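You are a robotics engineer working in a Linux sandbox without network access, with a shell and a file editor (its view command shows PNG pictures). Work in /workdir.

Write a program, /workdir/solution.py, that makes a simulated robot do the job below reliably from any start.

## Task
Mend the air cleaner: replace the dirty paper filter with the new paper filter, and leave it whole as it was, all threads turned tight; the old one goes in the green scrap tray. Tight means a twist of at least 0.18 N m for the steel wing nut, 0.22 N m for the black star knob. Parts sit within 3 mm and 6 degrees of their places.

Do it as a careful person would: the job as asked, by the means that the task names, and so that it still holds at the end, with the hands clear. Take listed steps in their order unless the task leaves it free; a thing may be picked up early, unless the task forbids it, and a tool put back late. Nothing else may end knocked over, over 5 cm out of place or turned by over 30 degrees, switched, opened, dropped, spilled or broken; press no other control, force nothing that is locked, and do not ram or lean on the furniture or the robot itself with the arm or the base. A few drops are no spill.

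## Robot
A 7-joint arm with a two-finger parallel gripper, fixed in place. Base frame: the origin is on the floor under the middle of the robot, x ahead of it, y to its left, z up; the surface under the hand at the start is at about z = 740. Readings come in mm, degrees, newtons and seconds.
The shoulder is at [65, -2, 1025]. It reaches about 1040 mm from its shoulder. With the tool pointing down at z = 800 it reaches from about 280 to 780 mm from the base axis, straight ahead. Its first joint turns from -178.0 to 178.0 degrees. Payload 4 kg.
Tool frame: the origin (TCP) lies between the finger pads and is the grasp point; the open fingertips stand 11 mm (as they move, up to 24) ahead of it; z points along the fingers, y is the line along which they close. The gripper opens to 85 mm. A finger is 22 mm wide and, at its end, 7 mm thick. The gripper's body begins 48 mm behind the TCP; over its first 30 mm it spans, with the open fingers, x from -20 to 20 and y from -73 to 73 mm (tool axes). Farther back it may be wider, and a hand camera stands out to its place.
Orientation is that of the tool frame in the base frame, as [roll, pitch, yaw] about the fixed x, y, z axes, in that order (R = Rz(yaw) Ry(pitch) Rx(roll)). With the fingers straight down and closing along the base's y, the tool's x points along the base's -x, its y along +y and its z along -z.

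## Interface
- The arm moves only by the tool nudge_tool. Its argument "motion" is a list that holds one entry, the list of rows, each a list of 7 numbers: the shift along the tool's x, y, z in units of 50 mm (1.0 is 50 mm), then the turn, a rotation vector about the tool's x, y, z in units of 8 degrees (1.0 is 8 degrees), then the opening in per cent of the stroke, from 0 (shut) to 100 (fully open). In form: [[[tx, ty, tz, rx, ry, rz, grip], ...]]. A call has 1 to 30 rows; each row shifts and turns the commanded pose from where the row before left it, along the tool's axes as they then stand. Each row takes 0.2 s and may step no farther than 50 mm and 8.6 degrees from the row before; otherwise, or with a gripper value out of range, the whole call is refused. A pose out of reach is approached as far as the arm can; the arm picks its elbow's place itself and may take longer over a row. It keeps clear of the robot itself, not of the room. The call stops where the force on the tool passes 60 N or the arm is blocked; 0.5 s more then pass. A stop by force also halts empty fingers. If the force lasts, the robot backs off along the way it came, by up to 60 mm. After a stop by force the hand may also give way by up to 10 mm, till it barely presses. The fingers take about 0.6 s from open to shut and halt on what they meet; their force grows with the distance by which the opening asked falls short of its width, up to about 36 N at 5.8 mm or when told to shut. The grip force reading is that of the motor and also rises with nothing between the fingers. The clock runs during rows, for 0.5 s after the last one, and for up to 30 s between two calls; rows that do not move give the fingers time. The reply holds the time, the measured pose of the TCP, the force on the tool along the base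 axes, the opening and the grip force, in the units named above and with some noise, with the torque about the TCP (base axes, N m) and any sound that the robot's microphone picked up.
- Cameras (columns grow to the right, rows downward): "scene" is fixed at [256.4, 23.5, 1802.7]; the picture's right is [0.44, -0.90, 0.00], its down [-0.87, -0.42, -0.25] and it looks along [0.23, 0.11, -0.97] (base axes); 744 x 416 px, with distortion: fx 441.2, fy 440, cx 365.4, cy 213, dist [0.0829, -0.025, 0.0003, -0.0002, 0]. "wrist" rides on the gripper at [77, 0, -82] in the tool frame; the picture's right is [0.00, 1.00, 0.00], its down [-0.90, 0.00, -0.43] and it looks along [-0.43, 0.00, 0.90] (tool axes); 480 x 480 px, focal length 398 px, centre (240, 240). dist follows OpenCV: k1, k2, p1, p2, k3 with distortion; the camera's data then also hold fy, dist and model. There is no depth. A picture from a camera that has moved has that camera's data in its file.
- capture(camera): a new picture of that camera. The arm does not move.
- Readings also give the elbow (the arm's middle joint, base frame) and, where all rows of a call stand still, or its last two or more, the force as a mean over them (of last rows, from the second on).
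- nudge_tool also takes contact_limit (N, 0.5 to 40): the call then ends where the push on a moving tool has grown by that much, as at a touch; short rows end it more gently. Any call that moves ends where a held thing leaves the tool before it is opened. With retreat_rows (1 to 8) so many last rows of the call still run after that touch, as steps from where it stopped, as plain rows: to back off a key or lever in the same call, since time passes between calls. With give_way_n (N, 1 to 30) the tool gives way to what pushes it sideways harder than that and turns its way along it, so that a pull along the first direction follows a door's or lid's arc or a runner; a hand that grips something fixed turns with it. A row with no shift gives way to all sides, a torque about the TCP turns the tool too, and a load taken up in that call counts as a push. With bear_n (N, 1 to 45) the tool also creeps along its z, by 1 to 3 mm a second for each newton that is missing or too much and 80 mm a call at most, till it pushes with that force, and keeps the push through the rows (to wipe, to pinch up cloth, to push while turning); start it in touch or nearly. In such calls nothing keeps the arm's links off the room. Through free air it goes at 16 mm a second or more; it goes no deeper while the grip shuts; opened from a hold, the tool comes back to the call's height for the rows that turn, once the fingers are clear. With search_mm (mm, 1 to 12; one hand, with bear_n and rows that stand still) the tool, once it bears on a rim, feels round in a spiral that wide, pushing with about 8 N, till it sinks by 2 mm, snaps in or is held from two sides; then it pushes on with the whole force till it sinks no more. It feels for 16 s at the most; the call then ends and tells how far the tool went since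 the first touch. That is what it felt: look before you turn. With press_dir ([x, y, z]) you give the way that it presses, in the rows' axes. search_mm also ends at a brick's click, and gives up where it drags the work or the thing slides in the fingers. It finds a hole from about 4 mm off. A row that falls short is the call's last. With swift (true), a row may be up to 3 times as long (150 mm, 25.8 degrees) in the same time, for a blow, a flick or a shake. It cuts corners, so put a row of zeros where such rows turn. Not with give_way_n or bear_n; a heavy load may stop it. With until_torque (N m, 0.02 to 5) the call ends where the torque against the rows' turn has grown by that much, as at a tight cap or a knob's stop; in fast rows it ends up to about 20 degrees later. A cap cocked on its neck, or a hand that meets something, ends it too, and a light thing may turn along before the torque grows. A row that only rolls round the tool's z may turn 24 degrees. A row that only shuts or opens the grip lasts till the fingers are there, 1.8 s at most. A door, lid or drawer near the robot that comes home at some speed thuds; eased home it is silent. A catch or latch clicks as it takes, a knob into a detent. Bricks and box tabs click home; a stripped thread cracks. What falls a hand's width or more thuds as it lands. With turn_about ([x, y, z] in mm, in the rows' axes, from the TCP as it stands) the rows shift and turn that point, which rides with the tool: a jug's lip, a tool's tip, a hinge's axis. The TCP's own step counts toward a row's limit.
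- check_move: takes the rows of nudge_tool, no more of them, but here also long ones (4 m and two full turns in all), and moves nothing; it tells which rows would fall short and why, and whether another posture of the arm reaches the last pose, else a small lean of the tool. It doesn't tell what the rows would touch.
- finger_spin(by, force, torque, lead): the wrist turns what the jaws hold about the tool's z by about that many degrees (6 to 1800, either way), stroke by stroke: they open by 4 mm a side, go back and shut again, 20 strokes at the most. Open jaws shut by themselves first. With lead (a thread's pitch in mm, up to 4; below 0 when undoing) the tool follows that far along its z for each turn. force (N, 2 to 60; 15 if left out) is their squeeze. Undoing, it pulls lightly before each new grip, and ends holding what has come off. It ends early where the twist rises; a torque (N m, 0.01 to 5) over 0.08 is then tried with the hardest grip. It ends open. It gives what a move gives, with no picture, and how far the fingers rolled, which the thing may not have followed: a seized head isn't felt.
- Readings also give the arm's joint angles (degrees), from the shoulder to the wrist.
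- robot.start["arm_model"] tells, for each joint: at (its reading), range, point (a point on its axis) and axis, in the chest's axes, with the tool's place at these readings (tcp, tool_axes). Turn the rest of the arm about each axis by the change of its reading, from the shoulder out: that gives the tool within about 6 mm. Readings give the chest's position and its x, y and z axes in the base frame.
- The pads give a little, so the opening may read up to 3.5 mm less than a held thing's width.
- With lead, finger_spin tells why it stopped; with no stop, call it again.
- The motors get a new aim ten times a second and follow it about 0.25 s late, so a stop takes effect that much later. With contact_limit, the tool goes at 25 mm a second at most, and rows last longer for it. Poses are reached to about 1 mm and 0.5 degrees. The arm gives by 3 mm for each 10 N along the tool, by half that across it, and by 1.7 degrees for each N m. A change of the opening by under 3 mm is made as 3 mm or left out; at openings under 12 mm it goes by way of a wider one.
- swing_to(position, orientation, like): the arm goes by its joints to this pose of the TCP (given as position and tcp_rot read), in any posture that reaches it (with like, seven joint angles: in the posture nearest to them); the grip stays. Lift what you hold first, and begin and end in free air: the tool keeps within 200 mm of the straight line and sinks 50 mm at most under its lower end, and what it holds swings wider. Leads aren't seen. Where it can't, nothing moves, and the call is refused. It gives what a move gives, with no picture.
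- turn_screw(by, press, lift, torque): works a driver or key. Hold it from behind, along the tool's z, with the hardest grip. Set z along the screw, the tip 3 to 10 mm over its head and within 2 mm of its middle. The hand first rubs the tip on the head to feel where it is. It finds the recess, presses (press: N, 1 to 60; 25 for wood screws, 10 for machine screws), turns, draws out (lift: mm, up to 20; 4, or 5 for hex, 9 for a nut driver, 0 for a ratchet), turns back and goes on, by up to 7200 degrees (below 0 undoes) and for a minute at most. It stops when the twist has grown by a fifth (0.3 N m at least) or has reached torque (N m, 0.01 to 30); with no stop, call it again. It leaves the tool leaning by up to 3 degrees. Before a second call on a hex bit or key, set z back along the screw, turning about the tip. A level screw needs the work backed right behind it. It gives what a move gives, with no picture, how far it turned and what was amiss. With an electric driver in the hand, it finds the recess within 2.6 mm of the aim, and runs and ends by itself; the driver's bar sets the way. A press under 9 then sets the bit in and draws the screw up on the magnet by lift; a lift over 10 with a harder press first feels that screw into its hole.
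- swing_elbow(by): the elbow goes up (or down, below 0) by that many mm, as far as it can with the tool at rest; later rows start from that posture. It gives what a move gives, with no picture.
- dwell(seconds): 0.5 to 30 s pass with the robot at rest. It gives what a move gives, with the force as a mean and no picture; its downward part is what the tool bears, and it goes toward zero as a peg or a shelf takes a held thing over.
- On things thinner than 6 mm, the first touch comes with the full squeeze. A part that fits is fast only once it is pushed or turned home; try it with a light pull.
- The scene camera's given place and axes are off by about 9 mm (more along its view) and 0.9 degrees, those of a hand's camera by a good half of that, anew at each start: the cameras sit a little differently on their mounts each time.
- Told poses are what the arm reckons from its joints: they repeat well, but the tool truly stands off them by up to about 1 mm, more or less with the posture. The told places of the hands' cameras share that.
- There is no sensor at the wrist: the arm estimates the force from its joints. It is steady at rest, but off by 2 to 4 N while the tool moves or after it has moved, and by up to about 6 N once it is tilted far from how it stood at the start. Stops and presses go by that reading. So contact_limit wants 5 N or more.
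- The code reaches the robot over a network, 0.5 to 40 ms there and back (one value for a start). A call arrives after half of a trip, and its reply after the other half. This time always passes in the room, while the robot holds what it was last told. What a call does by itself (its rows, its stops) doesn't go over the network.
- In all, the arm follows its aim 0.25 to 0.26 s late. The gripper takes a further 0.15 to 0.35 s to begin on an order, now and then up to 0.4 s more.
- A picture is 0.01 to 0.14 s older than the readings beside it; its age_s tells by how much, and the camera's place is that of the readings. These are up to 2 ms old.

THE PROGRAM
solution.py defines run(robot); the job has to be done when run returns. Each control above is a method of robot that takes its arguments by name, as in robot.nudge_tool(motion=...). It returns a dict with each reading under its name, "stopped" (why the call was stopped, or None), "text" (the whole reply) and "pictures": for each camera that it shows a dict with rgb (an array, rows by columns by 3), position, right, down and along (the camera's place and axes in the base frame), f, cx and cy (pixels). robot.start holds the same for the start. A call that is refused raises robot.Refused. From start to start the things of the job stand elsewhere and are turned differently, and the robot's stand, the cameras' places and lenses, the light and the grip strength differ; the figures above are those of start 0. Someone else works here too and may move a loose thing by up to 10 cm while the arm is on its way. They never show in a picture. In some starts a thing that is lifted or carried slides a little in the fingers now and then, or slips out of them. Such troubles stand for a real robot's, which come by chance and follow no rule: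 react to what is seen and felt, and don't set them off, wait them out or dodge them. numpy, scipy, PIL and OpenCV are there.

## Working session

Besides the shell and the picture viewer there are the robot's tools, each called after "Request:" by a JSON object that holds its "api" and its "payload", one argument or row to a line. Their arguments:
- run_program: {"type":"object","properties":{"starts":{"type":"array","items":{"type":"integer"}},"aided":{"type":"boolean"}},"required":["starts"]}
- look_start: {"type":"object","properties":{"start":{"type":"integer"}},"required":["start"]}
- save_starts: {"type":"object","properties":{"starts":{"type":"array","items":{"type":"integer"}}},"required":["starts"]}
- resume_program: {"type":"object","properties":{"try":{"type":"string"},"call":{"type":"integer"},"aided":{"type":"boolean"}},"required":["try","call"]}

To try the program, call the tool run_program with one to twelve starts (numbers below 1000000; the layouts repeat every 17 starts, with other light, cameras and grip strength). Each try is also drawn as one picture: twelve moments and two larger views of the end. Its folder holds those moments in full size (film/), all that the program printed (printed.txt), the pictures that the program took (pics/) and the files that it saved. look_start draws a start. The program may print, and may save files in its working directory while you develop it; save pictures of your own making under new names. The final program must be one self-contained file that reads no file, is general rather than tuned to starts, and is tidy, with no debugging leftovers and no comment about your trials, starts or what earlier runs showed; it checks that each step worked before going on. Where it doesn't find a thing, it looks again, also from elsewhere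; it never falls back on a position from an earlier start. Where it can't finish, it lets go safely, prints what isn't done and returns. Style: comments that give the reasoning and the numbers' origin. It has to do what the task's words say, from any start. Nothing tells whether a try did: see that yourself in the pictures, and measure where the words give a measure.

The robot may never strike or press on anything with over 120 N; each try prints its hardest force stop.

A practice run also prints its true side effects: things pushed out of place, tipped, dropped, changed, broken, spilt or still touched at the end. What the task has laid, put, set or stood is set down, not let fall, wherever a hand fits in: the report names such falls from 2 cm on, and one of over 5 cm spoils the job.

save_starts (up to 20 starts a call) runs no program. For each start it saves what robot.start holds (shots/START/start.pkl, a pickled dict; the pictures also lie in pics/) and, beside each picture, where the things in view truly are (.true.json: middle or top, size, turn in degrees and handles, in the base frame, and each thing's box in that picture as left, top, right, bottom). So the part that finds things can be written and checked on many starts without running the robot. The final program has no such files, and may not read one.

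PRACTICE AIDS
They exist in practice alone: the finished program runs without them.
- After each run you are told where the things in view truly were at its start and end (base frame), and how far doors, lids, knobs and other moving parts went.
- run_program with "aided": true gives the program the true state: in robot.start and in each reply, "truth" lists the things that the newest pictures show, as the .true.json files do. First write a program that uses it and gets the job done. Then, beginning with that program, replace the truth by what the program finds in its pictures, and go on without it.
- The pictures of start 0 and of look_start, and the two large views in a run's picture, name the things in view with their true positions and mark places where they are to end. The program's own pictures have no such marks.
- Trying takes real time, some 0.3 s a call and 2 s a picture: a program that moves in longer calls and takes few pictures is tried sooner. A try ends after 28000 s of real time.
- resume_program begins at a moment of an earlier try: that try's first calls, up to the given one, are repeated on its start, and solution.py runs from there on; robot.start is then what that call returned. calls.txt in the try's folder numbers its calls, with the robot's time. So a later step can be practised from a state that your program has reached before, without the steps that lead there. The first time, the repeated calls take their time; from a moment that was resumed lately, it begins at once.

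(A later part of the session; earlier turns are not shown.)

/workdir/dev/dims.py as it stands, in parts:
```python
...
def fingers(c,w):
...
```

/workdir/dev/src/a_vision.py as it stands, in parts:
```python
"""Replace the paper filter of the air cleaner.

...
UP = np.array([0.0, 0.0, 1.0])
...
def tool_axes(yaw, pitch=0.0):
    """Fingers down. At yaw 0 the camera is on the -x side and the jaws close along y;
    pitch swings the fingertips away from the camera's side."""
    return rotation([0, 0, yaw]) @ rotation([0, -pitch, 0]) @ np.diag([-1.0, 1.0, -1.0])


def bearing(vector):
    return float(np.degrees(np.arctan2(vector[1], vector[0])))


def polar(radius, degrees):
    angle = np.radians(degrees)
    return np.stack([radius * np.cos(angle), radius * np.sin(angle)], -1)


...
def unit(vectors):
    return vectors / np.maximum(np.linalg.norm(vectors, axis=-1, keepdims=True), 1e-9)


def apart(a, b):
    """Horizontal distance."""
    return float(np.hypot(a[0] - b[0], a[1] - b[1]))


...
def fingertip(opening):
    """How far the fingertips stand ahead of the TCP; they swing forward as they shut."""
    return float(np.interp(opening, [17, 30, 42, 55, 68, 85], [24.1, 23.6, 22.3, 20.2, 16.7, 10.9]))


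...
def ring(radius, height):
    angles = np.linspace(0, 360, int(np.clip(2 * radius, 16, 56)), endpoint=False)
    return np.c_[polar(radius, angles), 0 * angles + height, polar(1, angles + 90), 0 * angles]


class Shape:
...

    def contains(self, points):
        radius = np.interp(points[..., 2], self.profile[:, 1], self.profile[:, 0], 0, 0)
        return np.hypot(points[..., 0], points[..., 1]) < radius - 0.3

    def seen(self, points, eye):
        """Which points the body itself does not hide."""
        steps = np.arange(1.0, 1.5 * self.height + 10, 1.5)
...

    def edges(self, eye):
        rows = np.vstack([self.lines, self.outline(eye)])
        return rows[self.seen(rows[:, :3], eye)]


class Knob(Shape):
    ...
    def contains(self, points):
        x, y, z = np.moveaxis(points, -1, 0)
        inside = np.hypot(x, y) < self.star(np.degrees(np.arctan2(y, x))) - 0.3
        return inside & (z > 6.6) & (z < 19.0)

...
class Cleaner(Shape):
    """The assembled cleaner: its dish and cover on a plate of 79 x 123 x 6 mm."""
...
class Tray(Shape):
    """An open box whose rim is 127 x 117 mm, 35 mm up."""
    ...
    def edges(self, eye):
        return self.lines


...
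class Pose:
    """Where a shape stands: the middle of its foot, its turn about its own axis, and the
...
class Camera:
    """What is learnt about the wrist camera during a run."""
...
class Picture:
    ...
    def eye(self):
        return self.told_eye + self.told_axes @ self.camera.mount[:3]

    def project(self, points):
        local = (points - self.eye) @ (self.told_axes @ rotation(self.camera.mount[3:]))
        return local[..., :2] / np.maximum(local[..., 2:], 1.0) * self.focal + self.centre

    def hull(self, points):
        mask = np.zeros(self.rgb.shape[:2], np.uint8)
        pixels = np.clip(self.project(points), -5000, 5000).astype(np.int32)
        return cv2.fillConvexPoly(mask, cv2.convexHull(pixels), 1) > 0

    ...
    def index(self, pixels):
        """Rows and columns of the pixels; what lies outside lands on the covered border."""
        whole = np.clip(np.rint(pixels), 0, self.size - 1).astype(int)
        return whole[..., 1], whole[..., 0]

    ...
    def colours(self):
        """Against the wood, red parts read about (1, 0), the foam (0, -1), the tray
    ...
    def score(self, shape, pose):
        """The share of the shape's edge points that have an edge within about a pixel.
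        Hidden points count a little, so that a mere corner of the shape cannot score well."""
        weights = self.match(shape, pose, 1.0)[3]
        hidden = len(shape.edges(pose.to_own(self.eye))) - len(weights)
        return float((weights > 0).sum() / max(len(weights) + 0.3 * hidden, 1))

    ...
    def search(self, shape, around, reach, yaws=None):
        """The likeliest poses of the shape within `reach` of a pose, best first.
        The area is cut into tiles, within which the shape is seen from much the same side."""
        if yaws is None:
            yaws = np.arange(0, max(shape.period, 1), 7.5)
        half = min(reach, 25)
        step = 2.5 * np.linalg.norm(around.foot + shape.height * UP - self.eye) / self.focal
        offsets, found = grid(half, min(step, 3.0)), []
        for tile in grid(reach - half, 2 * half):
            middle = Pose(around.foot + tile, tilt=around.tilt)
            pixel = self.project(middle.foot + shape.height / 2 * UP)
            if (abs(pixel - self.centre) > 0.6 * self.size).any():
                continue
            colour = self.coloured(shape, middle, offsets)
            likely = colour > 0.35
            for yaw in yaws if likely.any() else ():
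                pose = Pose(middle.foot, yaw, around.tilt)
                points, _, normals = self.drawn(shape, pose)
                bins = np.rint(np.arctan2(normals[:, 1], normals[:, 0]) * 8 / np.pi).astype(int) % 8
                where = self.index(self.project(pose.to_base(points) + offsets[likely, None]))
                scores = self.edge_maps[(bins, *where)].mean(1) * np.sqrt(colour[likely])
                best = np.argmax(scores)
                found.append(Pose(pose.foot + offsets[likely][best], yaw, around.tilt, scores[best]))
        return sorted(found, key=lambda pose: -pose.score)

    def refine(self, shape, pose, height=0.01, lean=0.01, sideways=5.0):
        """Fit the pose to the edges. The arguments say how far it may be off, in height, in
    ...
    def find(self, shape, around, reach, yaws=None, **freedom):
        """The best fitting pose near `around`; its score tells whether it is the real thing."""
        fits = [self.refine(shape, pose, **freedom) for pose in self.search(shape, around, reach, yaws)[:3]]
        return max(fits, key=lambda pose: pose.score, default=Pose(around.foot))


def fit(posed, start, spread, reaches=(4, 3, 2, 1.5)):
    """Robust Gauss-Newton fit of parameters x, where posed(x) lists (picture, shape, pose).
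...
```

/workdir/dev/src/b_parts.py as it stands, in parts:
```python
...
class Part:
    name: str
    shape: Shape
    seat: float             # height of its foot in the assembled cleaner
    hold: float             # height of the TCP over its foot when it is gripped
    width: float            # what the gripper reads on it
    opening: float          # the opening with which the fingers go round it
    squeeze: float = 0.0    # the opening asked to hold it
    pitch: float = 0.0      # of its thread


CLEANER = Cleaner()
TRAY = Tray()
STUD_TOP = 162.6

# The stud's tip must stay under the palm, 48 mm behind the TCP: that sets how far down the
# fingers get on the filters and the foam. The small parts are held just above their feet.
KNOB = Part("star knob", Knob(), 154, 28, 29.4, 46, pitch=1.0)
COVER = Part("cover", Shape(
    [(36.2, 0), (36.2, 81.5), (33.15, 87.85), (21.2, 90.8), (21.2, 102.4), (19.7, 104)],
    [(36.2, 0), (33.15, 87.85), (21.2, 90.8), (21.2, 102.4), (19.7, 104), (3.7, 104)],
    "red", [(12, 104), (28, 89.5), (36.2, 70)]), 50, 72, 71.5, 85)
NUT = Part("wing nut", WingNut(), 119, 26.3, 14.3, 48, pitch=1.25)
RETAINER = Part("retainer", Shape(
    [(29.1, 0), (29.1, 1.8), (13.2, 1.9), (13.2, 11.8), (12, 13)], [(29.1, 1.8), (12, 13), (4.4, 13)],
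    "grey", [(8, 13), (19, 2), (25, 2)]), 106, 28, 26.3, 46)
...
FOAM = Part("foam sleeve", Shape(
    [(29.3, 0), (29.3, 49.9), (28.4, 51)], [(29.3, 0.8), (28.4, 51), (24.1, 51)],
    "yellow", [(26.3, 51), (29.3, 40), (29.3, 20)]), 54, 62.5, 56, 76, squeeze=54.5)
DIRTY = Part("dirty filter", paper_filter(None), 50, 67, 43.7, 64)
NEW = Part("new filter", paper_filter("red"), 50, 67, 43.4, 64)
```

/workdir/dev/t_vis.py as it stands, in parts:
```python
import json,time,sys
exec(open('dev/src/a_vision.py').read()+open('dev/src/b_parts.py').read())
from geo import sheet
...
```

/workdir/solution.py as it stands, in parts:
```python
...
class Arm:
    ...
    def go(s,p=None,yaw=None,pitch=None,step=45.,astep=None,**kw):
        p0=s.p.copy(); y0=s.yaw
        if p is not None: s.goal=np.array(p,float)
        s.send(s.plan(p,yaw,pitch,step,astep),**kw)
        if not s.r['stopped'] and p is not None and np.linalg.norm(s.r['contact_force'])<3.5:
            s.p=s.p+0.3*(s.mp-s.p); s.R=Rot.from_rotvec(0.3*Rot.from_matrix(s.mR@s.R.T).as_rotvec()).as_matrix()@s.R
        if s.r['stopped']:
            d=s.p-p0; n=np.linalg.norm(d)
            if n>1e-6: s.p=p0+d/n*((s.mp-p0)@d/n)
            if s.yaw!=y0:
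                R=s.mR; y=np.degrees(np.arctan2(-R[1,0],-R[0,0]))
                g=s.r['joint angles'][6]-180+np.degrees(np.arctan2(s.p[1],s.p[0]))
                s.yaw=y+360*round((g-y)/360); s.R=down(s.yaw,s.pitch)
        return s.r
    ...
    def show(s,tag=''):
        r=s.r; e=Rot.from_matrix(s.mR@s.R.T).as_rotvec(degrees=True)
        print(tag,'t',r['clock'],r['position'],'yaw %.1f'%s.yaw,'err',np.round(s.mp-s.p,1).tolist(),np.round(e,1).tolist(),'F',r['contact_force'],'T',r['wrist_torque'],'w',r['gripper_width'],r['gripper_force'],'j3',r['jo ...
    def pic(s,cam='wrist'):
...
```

```bash
cd /workdir && python - <<'E'
s=open('dev/src/a_vision.py').read()
s=s.replace('''    def edges(self, eye):
        return self.lines
''','''    def contains(self, points):
        return np.zeros(points.shape[:-1], bool)

    def outline(self, eye):
        return np.zeros((0, 6))
''')
s=s.replace("yaws = np.arange(0, max(shape.period, 1), 7.5)","yaws = around.yaw + np.arange(0, max(shape.period, 1), 7.5)")
open('dev/src/a_vision.py','w').write(s)
s=open('dev/src/b_parts.py').read()
s=s.replace('''    pitch: float = 0.0      # of its thread
''','''    pitch: float = 0.0      # of its thread
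    stroke: float = 0.0     # how far it is turned in one grip: a multiple of its period
    across: float = 0.0     # the hand's yaw against the part's when it is carried
    firm: float = 0.0       # what the gripper reads in the grip for torque, at the part's own yaw
''')
s=s.replace("154, 28, 29.4, 46, pitch=1.0)","154, 28, 29.4, 46, pitch=1.0, stroke=240, firm=29.4)")
s=s.replace("119, 26.3, 14.3, 48, pitch=1.25)","119, 26.3, 36.5, 48, pitch=1.25, stroke=180, across=90, firm=14.3)")
s=s.replace('''CLEANER = Cleaner()
TRAY = Tray()
STUD_TOP = 162.6
''','''CLEANER = Cleaner()
TRAY = Part("scrap tray", Tray(), 0, 0, 0, 0)
TRAY_FLOOR = 4.0
STUD_TOP = 162.6
SURE = 0.55                 # parts that are there score 0.65 and more, chance fits under 0.4
''')
open('dev/src/b_parts.py','w').write(s)
E
cat > dev/src/c_arm.py <<'E'


# ---------------------------------------------------------------- the arm

class GiveUp(Exception):
    """The job cannot go on."""


class Arm:
    """Moves in base coordinates. The rows of nudge_tool are steps from the commanded pose,
    so that pose is kept here: `position`, `axes`, and the same as `yaw` and `pitch`."""
    STROKE = 85.3
    TOOL_LENGTH = 309.5     # wrist to TCP
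    REACH = 726             # shoulder to wrist with the elbow still a little bent (735 straight)

    def __init__(self, robot):
        self.robot, self.reading = robot, robot.start
        self.shoulder = np.array(robot.start["chest position"]) + [60, 0, 0]
        self.opening = robot.start["gripper_width"]
        self.position, self.axes, self.yaw, self.pitch = self.tcp, self.tool, 0.0, 0.0

    @property
    def tcp(self):
        return np.array(self.reading["position"], float)

    @property
    def tool(self):
        return Rotation.from_euler("xyz", self.reading["tcp_rot"], degrees=True).as_matrix()

    @property
    def width(self):
        return self.reading["gripper_width"]

    def easy_yaw(self, place):
        """The yaw that puts the last joint in the middle of its range: camera on the far side."""
        return bearing(place - self.shoulder[:len(place)]) - 180

    def reaches(self, position, axes):
        return np.linalg.norm(position - self.TOOL_LENGTH * axes[:, 2] - self.shoulder) < self.REACH

    def unfold(self, position, pitch):
        """Swing to a pose with the elbow up and the shoulder leaning forward. From the mirror
        posture, in which the arm may start, the first joint runs into its stop."""
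        yaw = self.easy_yaw(position)
        angles = Rotation.from_matrix(tool_axes(yaw, pitch)).as_euler("xyz", degrees=True)
        self.reading = self.robot.swing_to(position=position.tolist(), orientation=angles.tolist(),
                                           like=[yaw + 180, 15, 0, 80, 0, 85 + pitch, 0])
        self.position, self.axes, self.yaw, self.pitch = position, tool_axes(yaw, pitch), yaw, pitch

    def follow(self, poses, **limits):
        """Go through poses (position, yaw, pitch), one row each. False if the arm was stopped."""
        for first in range(0, len(poses), 30):
            origin, rows = (self.position, self.yaw, self.pitch), []
            for position, self.yaw, self.pitch in poses[first:first + 30]:
                axes = tool_axes(self.yaw, self.pitch)
                shift = self.axes.T @ (position - self.position) / 50
                turn = Rotation.from_matrix(self.axes.T @ axes).as_rotvec(degrees=True) / 8
                rows.append([*np.round([*shift, *turn], 8).tolist(), 100 * self.opening / self.STROKE])
                self.position, self.axes = position, axes
            self.reading = self.robot.nudge_tool(motion=[rows], **limits)
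            if self.reading["stopped"]:
                self.take_stock(*origin)
                return False
        return True

    def take_stock(self, position, yaw, pitch):
        """After a stop the commanded pose lies on the rows' line, as far as the tool got,
        or, as the reply tells, at the measured pose."""
        measured_yaw = nearest(bearing(self.tool[:, 1]) - 90, 360, (yaw + self.yaw) / 2)
        if "row's line" in self.reading["stopped"]:
            line = unit(self.position - position)
            self.position = position + line * ((self.tcp - position) @ line)
            self.yaw = yaw if yaw == self.yaw else measured_yaw
        else:
            self.position, self.yaw, pitch = self.tcp, measured_yaw, None
        if pitch == self.pitch:
            self.axes = tool_axes(self.yaw, self.pitch)
        else:
            self.axes, self.pitch = self.tool, float(np.degrees(np.arcsin(-self.tool[2, 0])))

    def move(self, position=None, yaw=None, pitch=None, stride=40.0, sweep=8.0, **limits):
        """A straight move, in rows of at most `stride` mm and `sweep` degrees (0.2 s each)."""
        here = np.array([*self.position, self.yaw, self.pitch])
        way = np.array([*(self.position if position is None else position),
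                        self.yaw if yaw is None else yaw, self.pitch if pitch is None else pitch]) - here
        count = int(np.ceil(max(np.linalg.norm(way[:3]) / stride, np.linalg.norm(way[3:]) / sweep, 0.5)))
        steps = here + way * np.arange(1, count + 1)[:, None] / count
        return self.follow([(step[:3], step[3], step[4]) for step in steps], **limits)

    def go(self, position=None, yaw=None, pitch=None, stride=40.0):
        """A move through free air, which has to arrive."""
        for _ in range(3):
            if self.move(position, yaw, pitch, stride):
                return
        raise GiveUp("the arm was stopped: " + self.reading["stopped"])

    def roll(self, yaw, sweep=13.0, **limits):
        """Turn about the upright tool's own axis. Faster rows would fling the elbow about."""
        self.move(pitch=0.0) if not np.allclose(self.axes, tool_axes(self.yaw)) else None
        return self.move(yaw=yaw, sweep=sweep, **limits)

    def at_height(self, z):
        return np.array([*self.position[:2], z])

    def feel(self, position, stride=1.5, force=6.0):
        """A slow move that ends at a touch. A stop comes 0.25 s late and the arm is as stiff
        as 3.3 N/mm, so 1.5 mm rows add some 6 N. True if nothing was met."""
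        return self.move(position, stride=stride, contact_limit=force)

    def grip(self, opening):
        self.opening = float(min(opening, self.STROKE))
        self.move()
E
cat > dev/src/d_bench.py <<'E'


# ---------------------------------------------------------------- the bench

class Bench:
    """What is known of the work place: its height, the stud, where the loose things stand,
    and a map, in 10 mm cells, of where bare wood or something unknown was seen."""
    CELL = 10

    def __init__(self, height):
        self.height = height
        self.stud = None            # the pose of the cleaner
        self.loose = {}             # part -> pose
        x, y = np.meshgrid(np.arange(150, 1100, self.CELL), np.arange(-800, 800, self.CELL))
        self.cells = np.stack([x, y], -1).astype(float)
        self.wood = np.zeros(x.shape, bool)
        self.other = np.zeros(x.shape, bool)

    def on_stud(self, height):
        return self.stud.foot + height * UP

    def things(self, skip=None):
        """Known things as upright cylinders: x, y, radius, height. The cleaner is two of them."""
        rows = [(*self.stud.foot[:2], 74, 10), (*self.stud.foot[:2], 42, 175)]
        rows += [(*pose.foot[:2], part.shape.radius, pose.foot[2] - self.height + part.shape.height)
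                 for part, pose in self.loose.items() if part is not skip]
        return np.array(rows)

    def sort_cells(self, picture):
        """The cells that a picture shows as wood, and as something that is not a known thing."""
        hidden = picture.covered.copy()
        for x, y, radius, top in self.things():
            rim = ring(radius + 8, self.height)[:, :3] + [x, y, 0]
            hidden |= picture.hull(np.vstack([rim, rim + (top + 5) * UP]))
        where = picture.index(picture.project(np.dstack([self.cells, np.full(self.wood.shape, self.height)])))
        wood = cv2.blur(picture.colours["wood"].astype(np.float32), (7, 7))[where]
        return ~hidden[where] & (wood > 0.6), ~hidden[where] & (wood < 0.3)

    def note(self, picture):
        wood, other = self.sort_cells(picture)
        self.wood |= wood
        self.other |= other

    def obstacles(self, skip=None):
        """Known things and unknown patches as cylinders. Nothing is known of a patch's height,
        so it is taken to rise steeply from its border, as the leaning leaflet does."""
        patches = cv2.morphologyEx((self.other & ~self.wood).astype(np.uint8), cv2.MORPH_OPEN, np.ones((3, 3)))
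        depth = self.CELL * cv2.distanceTransform(patches, cv2.DIST_L2, 3)
        near = (depth > 0) & (depth < 140)
        unknown = np.c_[self.cells[near], np.full(near.sum(), 7.0), 20 + 1.6 * depth[near]]
        return np.vstack([self.things(skip), unknown])

    def clearance(self, obstacles, position, axes, opening):
        """The least gap between the obstacles and the hand, as a set of balls in the tool frame."""
        balls = [(0, 0, -70, 38), (0, 0, -130, 50), (77, 0, -82, 28), (45, 0, -100, 25), (60, 0, -185, 50)]
        for side in (-1, 1):
            balls += [(0, side * (opening / 2 + 3), fingertip(opening) - 10, 11),
                      (0, side * (opening / 2 + 10), -15, 14), (0, side * 52, -55, 22)]
        balls = np.array(balls)
        x, y, z = (balls[:, :3] @ axes.T + position).T[:, :, None]
        beside = np.maximum(np.hypot(x - obstacles[:, 0], y - obstacles[:, 1]) - obstacles[:, 2], 0)
        above = np.maximum(z - self.height - obstacles[:, 3], 0)
        return float((np.hypot(beside, above) - balls[:, 3:]).min())

    def free_spot(self, part, shoulder):
        """The patch of bare wood nearest to the cleaner that leaves the hand room on all sides,
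        and would still be in reach if the part were pushed 10 cm outward."""
        known = self.wood.astype(np.uint8)
        for x, y, radius, _ in self.things(part):
            known |= np.linalg.norm(self.cells - [x, y], axis=2) < radius + 40
        known = cv2.morphologyEx(known, cv2.MORPH_CLOSE, np.ones((3, 3)))
        room = self.CELL * cv2.distanceTransform(known, cv2.DIST_L2, 3)
        for x, y, radius, top in self.things(part):
            # Beside a tall thing the gripper's body and the camera need room, else just the fingers.
            tall = max(top, part.shape.height) > 60
            room = np.minimum(room, np.linalg.norm(self.cells - [x, y], axis=2) - radius - (25 if tall else -5))
        out = np.linalg.norm(self.cells - shoulder[:2], axis=2)
        usable = self.wood & (out > 290) & (out < 590) & (room > part.shape.radius + 25)
        if not usable.any():
            raise GiveUp(f"no free place for the {part.name}")
        cost = np.linalg.norm(self.cells - self.stud.foot[:2], axis=2)
        cost = cost + 10 * np.maximum(part.shape.radius + 60 - room, 0)
        return np.array([*self.cells[usable][np.argmin(cost[usable])], self.height])
E
cat > dev/src/e_job.py <<'E'


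# ---------------------------------------------------------------- the job

@dataclass
class Grasp:
    """How a part sits in the hand: its foot in the tool frame, its yaw against the hand's,
    and the hand's pitch at which it is upright."""
    part: Part
    offset: np.ndarray
    turn: float
    pitch: float


class Job:
    # Radius and bearing of the TCP for the overview pictures, 400 mm over the bench. The first
    # three cover the space ahead of the robot, the others are for things not found there.
    LOOKOUTS = [(585, 12), (585, -20), (585, 44), (420, 35), (420, -10), (700, 25), (700, -5),
                (560, 72), (560, -50)]
    DOWNWARD = -25.0            # the pitch at which the camera looks straight down
    NOMINAL_BENCH = 740.0       # from the robot's description; measured by touch later

    def __init__(self, robot):
        self.robot = robot
        self.arm = Arm(robot)
        self.camera = Camera()
        self.bench = Bench(self.NOMINAL_BENCH)
        self.grasp = None
        self.yaws = {}          # of the parts on the stud

    def look(self):
        self.arm.reading = self.robot.capture(camera="wrist")
        return Picture(self.arm.reading, self.camera)

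    # ---- getting about

    def travel_height(self):
        """The TCP height at which the fingers, or what they hold, pass over the cleaner."""
        hanging = -self.grasp.offset[2] if self.grasp else 0
        return self.bench.height + max(220, STUD_TOP + 9 + hanging)

    def travel(self, place, yaw, pitch=0.0):
        height = self.travel_height()
        if self.arm.position[2] < height - 1:
            self.arm.go(self.arm.at_height(height), stride=25)
        self.arm.go([*place[:2], height], yaw, pitch, stride=25 if self.grasp else 40)

    def lookout(self, radius, direction):
        position = np.array([*polar(radius, direction), self.bench.height + 400])
        if self.arm.position[2] < self.travel_height() - 1:
            self.arm.go(self.arm.at_height(self.travel_height()))
        self.arm.go(position, self.arm.easy_yaw(position), self.DOWNWARD)
        return self.look()

    def choose_hand(self, part, position, yaws, pitches, liked):
        """The yaw and pitch with which the hand gets to a position with the most room."""
        obstacles, easy, choices = self.bench.obstacles(part), self.arm.easy_yaw(position), []
        obstacles = obstacles[np.linalg.norm(obstacles[:, :2] - position[:2], axis=1) < 300]
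        obstacles = np.vstack([obstacles, self.bench.things()[:1]])
        above = np.array([*position[:2], self.bench.height + STUD_TOP + 10 + part.hold])
        for yaw in (nearest(yaw, 360, easy) for yaw in yaws):
            for pitch in pitches:
                axes = tool_axes(yaw, pitch)
                if abs(yaw - easy) < 135 and self.arm.reaches(above, axes) and self.arm.reaches(position, axes):
                    gap = self.bench.clearance(obstacles, position, axes, part.opening)
                    choices.append((min(gap, 20) - 0.03 * abs(yaw - liked) - 0.4 * abs(pitch), yaw, pitch))
        if not choices:
            raise GiveUp(f"the place for the {part.name} is out of reach")
        return max(choices)[1:]

    # ---- finding things

    def survey(self):
        """Find the cleaner, the new filter and the tray, and map the bare bench."""
        arm, bench = self.arm, self.bench
        arm.grip(85)
        radius, direction = self.LOOKOUTS[0]
        arm.unfold(np.array([*polar(radius - 100, direction), bench.height + 400]), 0.0)
        pictures = [self.lookout(*place) for place in self.LOOKOUTS[:3]]
        # Wood fills most of these pictures, so their commonest chroma is the wood's.
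        chroma = np.vstack([p.chroma[~p.covered][::23] for p in pictures])
        wood = np.median(chroma, 0)
        for _ in range(10):
            wood = chroma[np.linalg.norm(chroma - wood, axis=1) < 0.1].mean(0)
        self.camera.wood = wood
        bench.stud = self.spot(CLEANER, "air cleaner", pictures)
        for part in (NEW, TRAY):
            bench.loose[part] = self.spot(part.shape, part.name, pictures)
        for picture in pictures:
            bench.note(picture)

    def spot(self, shape, name, pictures):
        """Find a shape standing on the bench in overview pictures, taking more as needed."""
        def best_in(picture):
            below = np.array([*picture.eye[:2], self.bench.height])
            return picture.find(shape, Pose(below), 375)

        poses = [best_in(picture) for picture in pictures]
        while max((pose.score for pose in poses), default=0) < SURE:
            if len(pictures) == len(self.LOOKOUTS):
                raise GiveUp(f"the {name} was not found")
            pictures.append(self.lookout(*self.LOOKOUTS[len(pictures)]))
            poses.append(best_in(pictures[-1]))
        return max(poses, key=lambda pose: pose.score)

    def calibrate(self):
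        """Find the stud's axis and the camera's true mount together. Seen from four sides, the
        cleaner seems to wander by the mount's error; a touch on the knob fixes the height."""
        arm, bench, camera = self.arm, self.bench, self.camera
        easy = arm.easy_yaw(bench.stud.foot)
        sides = easy + np.array([135, 45, -45, -135])
        pictures = []
        for yaw in sides:
            arm.go(bench.on_stud(232), yaw, 0.0)
            pictures.append(self.look())
        seen = [p.find(CLEANER, bench.stud, 25, bench.stud.yaw + np.array([-5, 0, 5]), height=8, sideways=10)
                for p in pictures]
        good = [(p, pose) for p, pose in zip(pictures, seen) if pose.score > 0.4]
        if len(good) < 3:
            raise GiveUp("the cleaner was not seen well enough from close by")
        # Each sighting is the true foot less the mount's shift; the last rows keep that shift small.
        rows = np.vstack([np.c_[np.eye(3), -p.told_axes] for p, _ in good] + [np.c_[np.zeros((3, 3)), 0.05 * np.eye(3)]])
        solution = np.linalg.lstsq(rows, np.concatenate([pose.foot for _, pose in good] + [np.zeros(3)]), rcond=None)[0]
        bench.stud, camera.mount[:3] = Pose(solution[:3], np.median([pose.yaw for _, pose in good])), solution[3:]
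        self.adjust(pictures, height=3.0)

        arm.grip(0)
        top = bench.on_stud(KNOB.seat + KNOB.shape.height + fingertip(0))
        arm.go(top + 14 * UP)
        while not arm.feel(top - 14 * UP, stride=1.0) and arm.reading["contact_force"][2] < 3.5:
            pass
        lift = arm.tcp[2] - top[2]
        if lift < -13:
            raise GiveUp("the knob was not where it was seen")
        bench.stud = Pose(bench.stud.foot + lift * UP, bench.stud.yaw)
        camera.mount[:3] += lift * pictures[0].told_axes[2]
        arm.go(arm.at_height(arm.position[2] + 10))
        arm.grip(85)

        camera.margin = 2.0
        for yaw in sides[::-1]:
            arm.go(bench.on_stud(KNOB.seat + KNOB.hold + 8), yaw)
            pictures.append(self.look())
        self.adjust(pictures, height=0.01)
        camera.margin, bench.height = 1.0, bench.stud.foot[2]
        for pose in bench.loose.values():
            pose.foot[2] = bench.height

    def adjust(self, pictures, height):
        """Fit the mount and the cleaner's pose to several pictures of the closed cleaner."""
        bench = self.bench
        knob = max((p.find(KNOB.shape, Pose(bench.on_stud(KNOB.seat)), 6) for p in pictures[-2:]),
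                   key=lambda pose: pose.score)

        def posed(x):
            self.camera.mount, bench.stud = x[:6].copy(), Pose(x[6:9], x[9])
            shapes = [(CLEANER, bench.stud), (KNOB.shape, Pose(bench.on_stud(KNOB.seat), x[10]))]
            return [(picture, *shape) for picture in pictures for shape in shapes]

        start = [*self.camera.mount, *bench.stud.foot, bench.stud.yaw, knob.yaw]
        x = fit(posed, start, [3, 3, 3, 1, 1, 1, 5, 5, height, 3, 3], reaches=(5, 4, 3, 2, 1.5))
        self.yaws[KNOB] = x[10]
        if np.median([picture.score(shape, pose) for picture, shape, pose in posed(x)]) < SURE:
            raise GiveUp("the camera could not be calibrated on the cleaner")

    def locate(self, part, picture):
        """Bring a loose part's pose up to date: from this picture, else from the lookouts."""
        known = self.bench.loose[part]
        pose = picture.find(part.shape, known, 8)
        if pose.score < SURE + 0.1:
            pose = max(pose, picture.find(part.shape, known, 125), key=lambda pose: pose.score)
        if pose.score < SURE:
            pose = self.spot(part.shape, part.name, [])
        self.bench.loose[part] = pose
        return pose

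    # ---- holding things

    def close_on(self, part, pose, width=None):
        """Shut the fingers on a part that stands at `pose`. False if the width is wrong."""
        arm = self.arm
        arm.grip(part.squeeze)
        if abs(arm.width - (width or part.width)) > 3.0:
            arm.grip(part.opening)
            return False
        # The jaws centre the part along their closing line.
        offset = arm.tool.T @ (pose.foot - arm.tcp) * [1, 0, 1]
        self.grasp = Grasp(part, offset, pose.yaw - arm.yaw, arm.pitch)
        return True

    def let_go(self):
        self.arm.grip(self.grasp.part.opening)
        self.grasp = None

    def held_pose(self):
        arm, grasp = self.arm, self.grasp
        return Pose(arm.tcp + arm.tool @ grasp.offset, arm.yaw + grasp.turn, (grasp.pitch - arm.pitch) * arm.tool[:, 1])

    def hand_for(self, foot, yaw):
        """The TCP position that puts the held part's foot there, upright."""
        return foot - tool_axes(yaw, self.grasp.pitch) @ self.grasp.offset

    def inspect(self):
        """Look at the part in the hand."""
        picture, expected = self.look(), self.held_pose()
        seen = picture.refine(self.grasp.part.shape, expected, height=2.0, lean=3.0, sideways=2.0)
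        return seen

    def pick(self, part):
        """Take a loose part from the bench."""
        arm, bench = self.arm, self.bench
        arm.grip(part.opening)
        for _ in range(6):
            pose = bench.loose[part]
            period = part.shape.period or 15
            liked = arm.easy_yaw(pose.foot)
            yaw, pitch = self.choose_hand(part, pose.foot + part.hold * UP, pose.yaw + part.across + np.arange(0, 360, period),
                                          (0, -8, -16, -24, -32), liked)
            self.travel(pose.foot, yaw, pitch)
            if apart(self.locate(part, self.look()).foot, pose.foot) > 12:
                continue
            pose = bench.loose[part]
            yaw = nearest(pose.yaw + part.across, period, yaw) if part.shape.period else yaw
            arm.go(pose.foot + (part.shape.height + 45) * UP, yaw)
            if apart(self.locate(part, self.look()).foot, pose.foot) > 5:
                continue
            pose = bench.loose[part]
            yaw = nearest(pose.yaw + part.across, period, yaw) if part.shape.period else yaw
            arm.go(pose.foot + (part.shape.height + 32) * UP, yaw)
            if not self.sink(pose.foot + part.hold * UP):
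                continue
            pose = self.look().find(part.shape, pose, 5, [pose.yaw])
            if pose.score < SURE or apart(pose.foot, arm.tcp) > 2.5:
                continue
            if self.close_on(part, pose):
                del bench.loose[part]
                self.inspect()
                return
        raise GiveUp(f"the {part.name} could not be picked up")

    def sink(self, position):
        """Lower the open fingers round a part. The force reading jumps now and then,
        so a stop counts only if the force is still there at rest."""
        for _ in range(4):
            if self.arm.feel(position, stride=3.0, force=7.0):
                return True
            if self.arm.reading["contact_force"][2] > 5:
                break
        return False

    def set_down(self, foot, yaw):
        """Stand the held part on the bench or in the tray."""
        arm, part = self.arm, self.grasp.part
        self.travel(self.hand_for(foot, yaw), yaw, self.grasp.pitch)
        self.inspect()
        target = self.hand_for(foot, yaw)
        arm.go(target + 12 * UP, stride=25)
        self.inspect()
        arm.feel(target - (0.5 if part is FOAM else 2.0) * UP, stride=1.0)
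        arm.move(arm.at_height(max(arm.position[2], arm.tcp[2])))
        pose = Pose(np.array([*self.held_pose().foot[:2], foot[2]]), arm.yaw + self.grasp.turn)
        self.let_go()
        arm.go(arm.at_height(foot[2] + part.shape.height + 45), stride=15)
        self.bench.loose[part] = pose
        self.locate(part, self.look())

    def park(self):
        part = self.grasp.part
        spot = self.bench.free_spot(part, self.arm.shoulder)
        easy = self.arm.easy_yaw(spot)
        yaw, _ = self.choose_hand(part, spot + part.hold * UP, easy + np.arange(0, 360, 15), [self.grasp.pitch], easy)
        self.set_down(spot, yaw)

    # ---- work at the stud

    def look_at_stack(self, part, height=None):
        """Hover over the stud and fit the part there."""
        arm, bench = self.arm, self.bench
        place = bench.on_stud(max(part.seat + part.hold + 35, STUD_TOP + 30))
        if apart(arm.position, place) > 5:
            self.travel(place, arm.easy_yaw(place))
        arm.go(place, pitch=0.0)
        expected = Pose(bench.on_stud(height or part.seat), self.yaws.get(part, 0.0))
        return self.look().find(part.shape, expected, 2, sideways=0.5, height=1.0)

    def take_off(self, part):
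        """Grip a part on the stud and lift it clear."""
        arm, bench = self.arm, self.bench
        arm.grip(part.opening)
        pose = self.look_at_stack(part)
        if pose.score < SURE:
            raise GiveUp(f"the {part.name} was not seen on the stud")
        arm.go(bench.on_stud(part.seat + part.shape.height + 32))
        if not self.sink(bench.on_stud(part.seat + part.hold)):
            raise GiveUp(f"the fingers did not get round the {part.name}")
        pose = self.look().refine(part.shape, Pose(bench.on_stud(part.seat)), sideways=1.0)
        if not self.close_on(part, pose):
            raise GiveUp(f"the {part.name} could not be gripped")
        self.inspect()
        self.slide(STUD_TOP + 6)
        self.inspect()

    def slide(self, height):
        """Move the held part along the stud till its foot is at a height. Where its hole catches
        on the stud's tip or collar, back off and try a little to the side. Gives the height reached."""
        arm, bench = self.arm, self.bench
        shifts = [np.zeros(2)] * 2 + [polar(r, a) for r in (0.6, 1.2, 1.9) for a in (0, 180, 90, 270, 45, 225, 135, 315)]
        for shift in shifts:
            target = self.hand_for(bench.on_stud(height) + [*shift, 0], arm.yaw)
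            arm.move([*target[:2], arm.position[2]])
            way = np.sign(target[2] - arm.position[2])
            if arm.feel(target - 0.0 * UP) or abs(arm.tcp[2] - target[2]) < 3.5:
                return True
            arm.move(arm.position - 3.5 * way * UP)
        return False

    def put_on(self, part, rest=None):
        """Fetch a part and lower it over the stud."""
        arm, bench = self.arm, self.bench
        self.pick(part)
        easy = arm.easy_yaw(bench.stud.foot)
        yaw = easy + 155 if part.pitch else nearest(-self.grasp.turn, 360, easy) if part is COVER else easy
        self.travel(self.hand_for(bench.stud.foot, yaw), yaw, self.grasp.pitch)
        self.inspect()
        if not self.slide((rest or part.seat) - 1.5):
            raise GiveUp(f"the {part.name} did not go over the stud")
        self.inspect()
        if part.pitch:
            return
        arm.move(arm.at_height(max(arm.position[2], arm.tcp[2])))
        self.let_go()
        pose = self.look_at_stack(part)
        if pose.score < SURE or abs(pose.foot[2] - bench.height - part.seat) > 2:
            raise GiveUp(f"the {part.name} is not seated")

    # ---- threads

    def is_caught(self):
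        """Pull on the gripped nut or knob by 2.5 mm, about 8 N. If the thread holds it,
        the arm gives instead of rising."""
        arm = self.arm
        low, before = arm.position, arm.tcp[2]
        arm.move(low + 2.5 * UP, stride=1.25)
        caught = arm.tcp[2] - before < 1.4
        arm.move(low) if caught else None
        return caught

    def regrip(self, part, pose, start, firm):
        """With the fingers open round a nut or knob, turn them to a yaw near `start` that suits
        it, and shut them. Gives the part's pose."""
        arm = self.arm
        offset = 0 if firm else part.across
        for _ in range(3):
            arm.roll(nearest(pose.yaw + offset, part.shape.period, start))
            seen = self.look().find(part.shape, pose, 1, pose.yaw + np.arange(-30, 31, 6), sideways=0.15, height=1.0)
            if seen.score > SURE - 0.1:
                pose = Pose(self.bench.on_stud(seen.foot[2] - self.bench.height), seen.yaw)
            yaw = nearest(pose.yaw + offset, part.shape.period, arm.yaw)
            target = pose.foot + part.hold * UP
            if abs(yaw - arm.yaw) > 3 or np.linalg.norm(target - arm.position) > 0.6:
                arm.move(target, yaw)
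            if self.close_on(part, pose, part.firm if firm else None):
                return pose
        raise GiveUp(f"the {part.name} could not be gripped")

    def unscrew(self, part):
        arm, bench = self.arm, self.bench
        arm.grip(part.opening)
        pose = self.look_at_stack(part)
        if pose.score < SURE - 0.1:
            raise GiveUp(f"the {part.name} was not seen on the stud")
        pose = Pose(bench.on_stud(part.seat), pose.yaw)
        easy = arm.easy_yaw(pose.foot)
        arm.roll(nearest(pose.yaw, part.shape.period, easy - 45))
        if not self.sink(pose.foot + part.hold * UP):
            raise GiveUp(f"the fingers did not get round the {part.name}")
        self.regrip(part, pose, arm.yaw, firm=True)
        arm.roll(arm.yaw + 90, sweep=5)
        for _ in range(24):
            pose = Pose(bench.on_stud(self.held_pose().foot[2] - bench.height), self.held_pose().yaw)
            self.let_go()
            self.regrip(part, pose, easy - part.stroke / 2, firm=False)
            arm.roll(min(arm.yaw + part.stroke, easy + 160))
            arm.move(arm.position + part.pitch * part.stroke / 360 * UP)
            if not self.is_caught():
                self.inspect()
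                self.slide(STUD_TOP + 6)
                self.inspect()
                return
        raise GiveUp(f"the {part.name} did not come off")

    def screw_on(self, part, rest):
        arm, bench = self.arm, self.bench
        self.put_on(part, rest)
        easy = arm.easy_yaw(bench.stud.foot)
        for _ in range(4):
            arm.move(arm.at_height(arm.tcp[2] - 1.2))
            arm.roll(easy - 155, sweep=8)
            arm.move(arm.at_height(arm.tcp[2]))
            if self.is_caught():
                break
            arm.move(arm.position - 2.5 * UP)
            pose = Pose(bench.on_stud(self.held_pose().foot[2] - bench.height), self.held_pose().yaw)
            self.let_go()
            self.regrip(part, pose, easy + 155 - part.shape.period / 2, firm=False)
        else:
            raise GiveUp(f"the {part.name} did not take its thread")
        for _ in range(24):
            pose = Pose(bench.on_stud(self.held_pose().foot[2] - bench.height), self.held_pose().yaw)
            self.let_go()
            self.regrip(part, pose, easy + part.stroke / 2 - 20, firm=True)
            end = max(arm.yaw - part.stroke, easy - 160)
            while not arm.roll(end, sweep=8, until_torque=0.3):
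                twists = []
                while arm.yaw > end - 15:
                    arm.roll(arm.yaw - 3)
                    twists.append(arm.reading["wrist_torque"][2])
                    if len(twists) >= 3 and np.mean(twists[-3:]) > 0.55:
                        self.let_go()
                        self.look_at_stack(part)
                        return
                    if len(twists) >= 3 and np.mean(twists[-3:]) < 0.2:
                        break
                if arm.yaw <= end + 1:
                    break
        raise GiveUp(f"the {part.name} did not get tight")

    def scrap(self):
        tray = self.bench.loose[TRAY]
        yaw = self.arm.easy_yaw(tray.foot)
        self.set_down(tray.foot + TRAY_FLOOR * UP, yaw)

    def mend(self):
        self.survey()
        self.calibrate()
        self.unscrew(KNOB)
        self.park()
        self.take_off(COVER)
        self.park()
        self.unscrew(NUT)
        self.park()
        for part in (RETAINER, FOAM):
            self.take_off(part)
            self.park()
        self.travel(self.bench.loose[TRAY].foot, self.arm.easy_yaw(self.bench.loose[TRAY].foot))
        self.locate(TRAY, self.look())
        self.take_off(DIRTY)
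        self.scrap()
        for part in (NEW, FOAM, RETAINER):
            self.put_on(part)
        self.screw_on(NUT, 128)
        self.put_on(COVER)
        self.screw_on(KNOB, 160.4)
        self.lookout(*self.LOOKOUTS[0])


def run(robot):
    job = Job(robot)
    try:
        job.mend()
    except GiveUp as reason:
        print("Not done:", reason)
E
cat > dev/src/z_dev.py <<'E'


# ======== development logging (not part of the final program)
import pickle, traceback, functools, time as _time
LOG = dict(pics=[], fits=[], truth=[])
_depth = [0]
def _f(v, n=1): return np.round(np.asarray(v, float), n).tolist()
def _say(*a): print('  ' * _depth[0] + ' '.join(str(x) for x in a))
def _name(shape):
    for k, v in globals().items():
        if isinstance(v, Part) and v.shape is shape: return k
    return 'CLEANER'
_TRUTH = dict(KNOB='knob', COVER='cover', NUT='wing nut', RETAINER='retainer', FOAM='foam', DIRTY='dirty', NEW='new paper', TRAY='green scrap')
def _truth(p, name):
    for t in getattr(p, 'truth', None) or []:
        if _TRUTH.get(name, '?') in t['name'] and 'centre' in t: return 'T %s z%s y%s t%s' % (t['centre'][:2], t['foot_top_z'][0], t['yaw'], t['tilt'])
    return ''
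def _wrap(cls, name, before=None, after=None, indent=False):
    f = getattr(cls, name)
    @functools.wraps(f)
    def g(self, *a, **k):
        if before: before(self, *a, **k)
        _depth[0] += indent
        try: r = f(self, *a, **k)
        finally: _depth[0] -= indent
        if after: after(self, r, *a, **k)
        return r
    setattr(cls, name, g)
def _arg(a): return a.name if isinstance(a, Part) else _f(a) if isinstance(a, (np.ndarray, float)) else '' if isinstance(a, (Pose, Picture, list, Shape)) else a
for _n in [n for n, v in vars(Job).items() if callable(v) and n not in ('__init__', 'look', 'travel_height', 'travel', 'held_pose', 'hand_for', 'mend', 'lookout', 'let_go') and not isinstance(v, staticmethod)]:
    _wrap(Job, _n, lambda s, *a, _n=_n, **k: _say('>', _n, *[_arg(x) for x in a], 't=%.0f' % s.arm.reading['clock']),
          lambda s, r, *a, _n=_n, **k: _say('<', _n, r if isinstance(r, (bool, np.bool_)) else _f(r, 2)) if isinstance(r, (bool, np.bool_, tuple, float)) else None, True)
def _looked(job, p):
    p.n = len(LOG['pics']); r = job.arm.reading; p.truth = r.get('truth'); LOG['job'] = job
    LOG['pics'].append({**{k: v for k, v in r.items() if k not in ('pictures', 'text')}, 'cam': {k: v for k, v in r['pictures']['wrist'].items() if k != 'rgb'},
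                        'mount': job.camera.mount.copy(), 'margin': job.camera.margin,
                        'grasp': job.grasp and (_name(job.grasp.part.shape), job.grasp.offset.copy(), job.grasp.turn, job.grasp.pitch)})
_wrap(Job, 'look', after=_looked)
_in = [0]
def _fitted(kind):
    def after(p, r, shape, around, *a, **k):
        if kind == 'find': _in[0] -= 1
        if _in[0]: return
        nm = _name(shape); d = p.tool.T @ (r.foot - around.foot)
        LOG['fits'].append((p.n, kind, nm, (around.foot.copy(), around.yaw, np.array(around.tilt)), a, k, (r.foot.copy(), r.yaw, np.array(r.tilt), r.score), p.camera.mount.copy()))
        _say('#%d' % p.n, kind, nm, _f(r.foot), 'yaw %.1f' % r.yaw, 'dtool', _f(d, 2), 'dyaw %.1f lean %.1f' % (r.yaw - around.yaw, np.array(r.tilt) @ p.tool[:, 1]), 'S %.2f' % r.score, _truth(p, nm))
    return after
_wrap(Picture, 'find', lambda *a, **k: _in.__setitem__(0, _in[0] + 1), _fitted('find'))
_wrap(Picture, 'refine', after=_fitted('refine'))
def _moved(arm, r, poses, **k):
    x = arm.reading; e = Rotation.from_matrix(arm.tool @ arm.axes.T).as_rotvec(degrees=True)
    snd = [l for l in x['text'].split('\n') if 'sound' in l.lower() or 'hear' in l.lower()]
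    _say('. %s y%.1f p%.0f' % (x['position'], arm.yaw, arm.pitch), 'e', _f(arm.tcp - arm.position), '%.1f' % e[2], 'F', x['contact_force'], 'Tz', x['wrist_torque'][2], 'w', x['gripper_width'], x['gripper_force'], 'j7 %.0f' % x['joint angles'][6],
         'n%d' % len(poses), *[f'{a[:2]}={b}' for a, b in k.items()], ('STOP ' + x['stopped'][8:70]) if x['stopped'] else '', *snd)
_wrap(Arm, 'follow', after=_moved)
_wrap(Arm, 'unfold', after=lambda s, *a: _say('unfolded', s.reading['joint angles'], s.reading['clock'], s.reading['stopped']))
_wrap(Job, 'adjust', after=lambda s, *a, **k: _say('mount', _f(s.camera.mount, 2), 'stud', _f(s.bench.stud.foot, 2), '%.1f' % s.bench.stud.yaw, 'wood', _f(s.camera.wood, 2)))
_run = run
def run(robot):
    try: _run(robot)
    except Exception: print(traceback.format_exc())
    finally:
        job = LOG.pop('job', None)
        if job: LOG.update(wood=job.camera.wood, mount=job.camera.mount, map=(job.bench.wood, job.bench.other), stud=job.bench.stud and job.bench.stud.foot)
        pickle.dump(LOG, open('log.pkl', 'wb'))
        for _ in range(14): print(' ' * 150)
        print('END', job and job.arm.reading['clock'])
E
cat > dev/build.sh <<'E'
#!/bin/bash
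cd /workdir
cat dev/src/[a-e]_*.py > dev/final.py
if [ "$1" = final ]; then cp dev/final.py solution.py; else cat dev/final.py dev/src/z_dev.py > solution.py; fi
python -c "import ast;ast.parse(open('solution.py').read())" && wc -l dev/final.py
E
chmod +x dev/build.sh; dev/build.sh; python -c "exec(open('solution.py').read())"; python dev/t_vis.py | grep Tray
```

```text
1145 dev/final.pyTraceback (most recent call last):
  File "/workdir/dev/t_vis.py", line 19, in <module>
    p=L(r,n,w,cam); t=time.time(); q=p.find(sh,Pose(np.array([*p.tcp[:2],z])),175)
                                     ~~~~~~^^^^^^^^^^^^^^^^^^^^^^^^^^^^^^^^^^^^^^^
  File "<string>", line 420, in find
  File "<string>", line 386, in search
AttributeError: 'Part' object has no attribute 'period'
```

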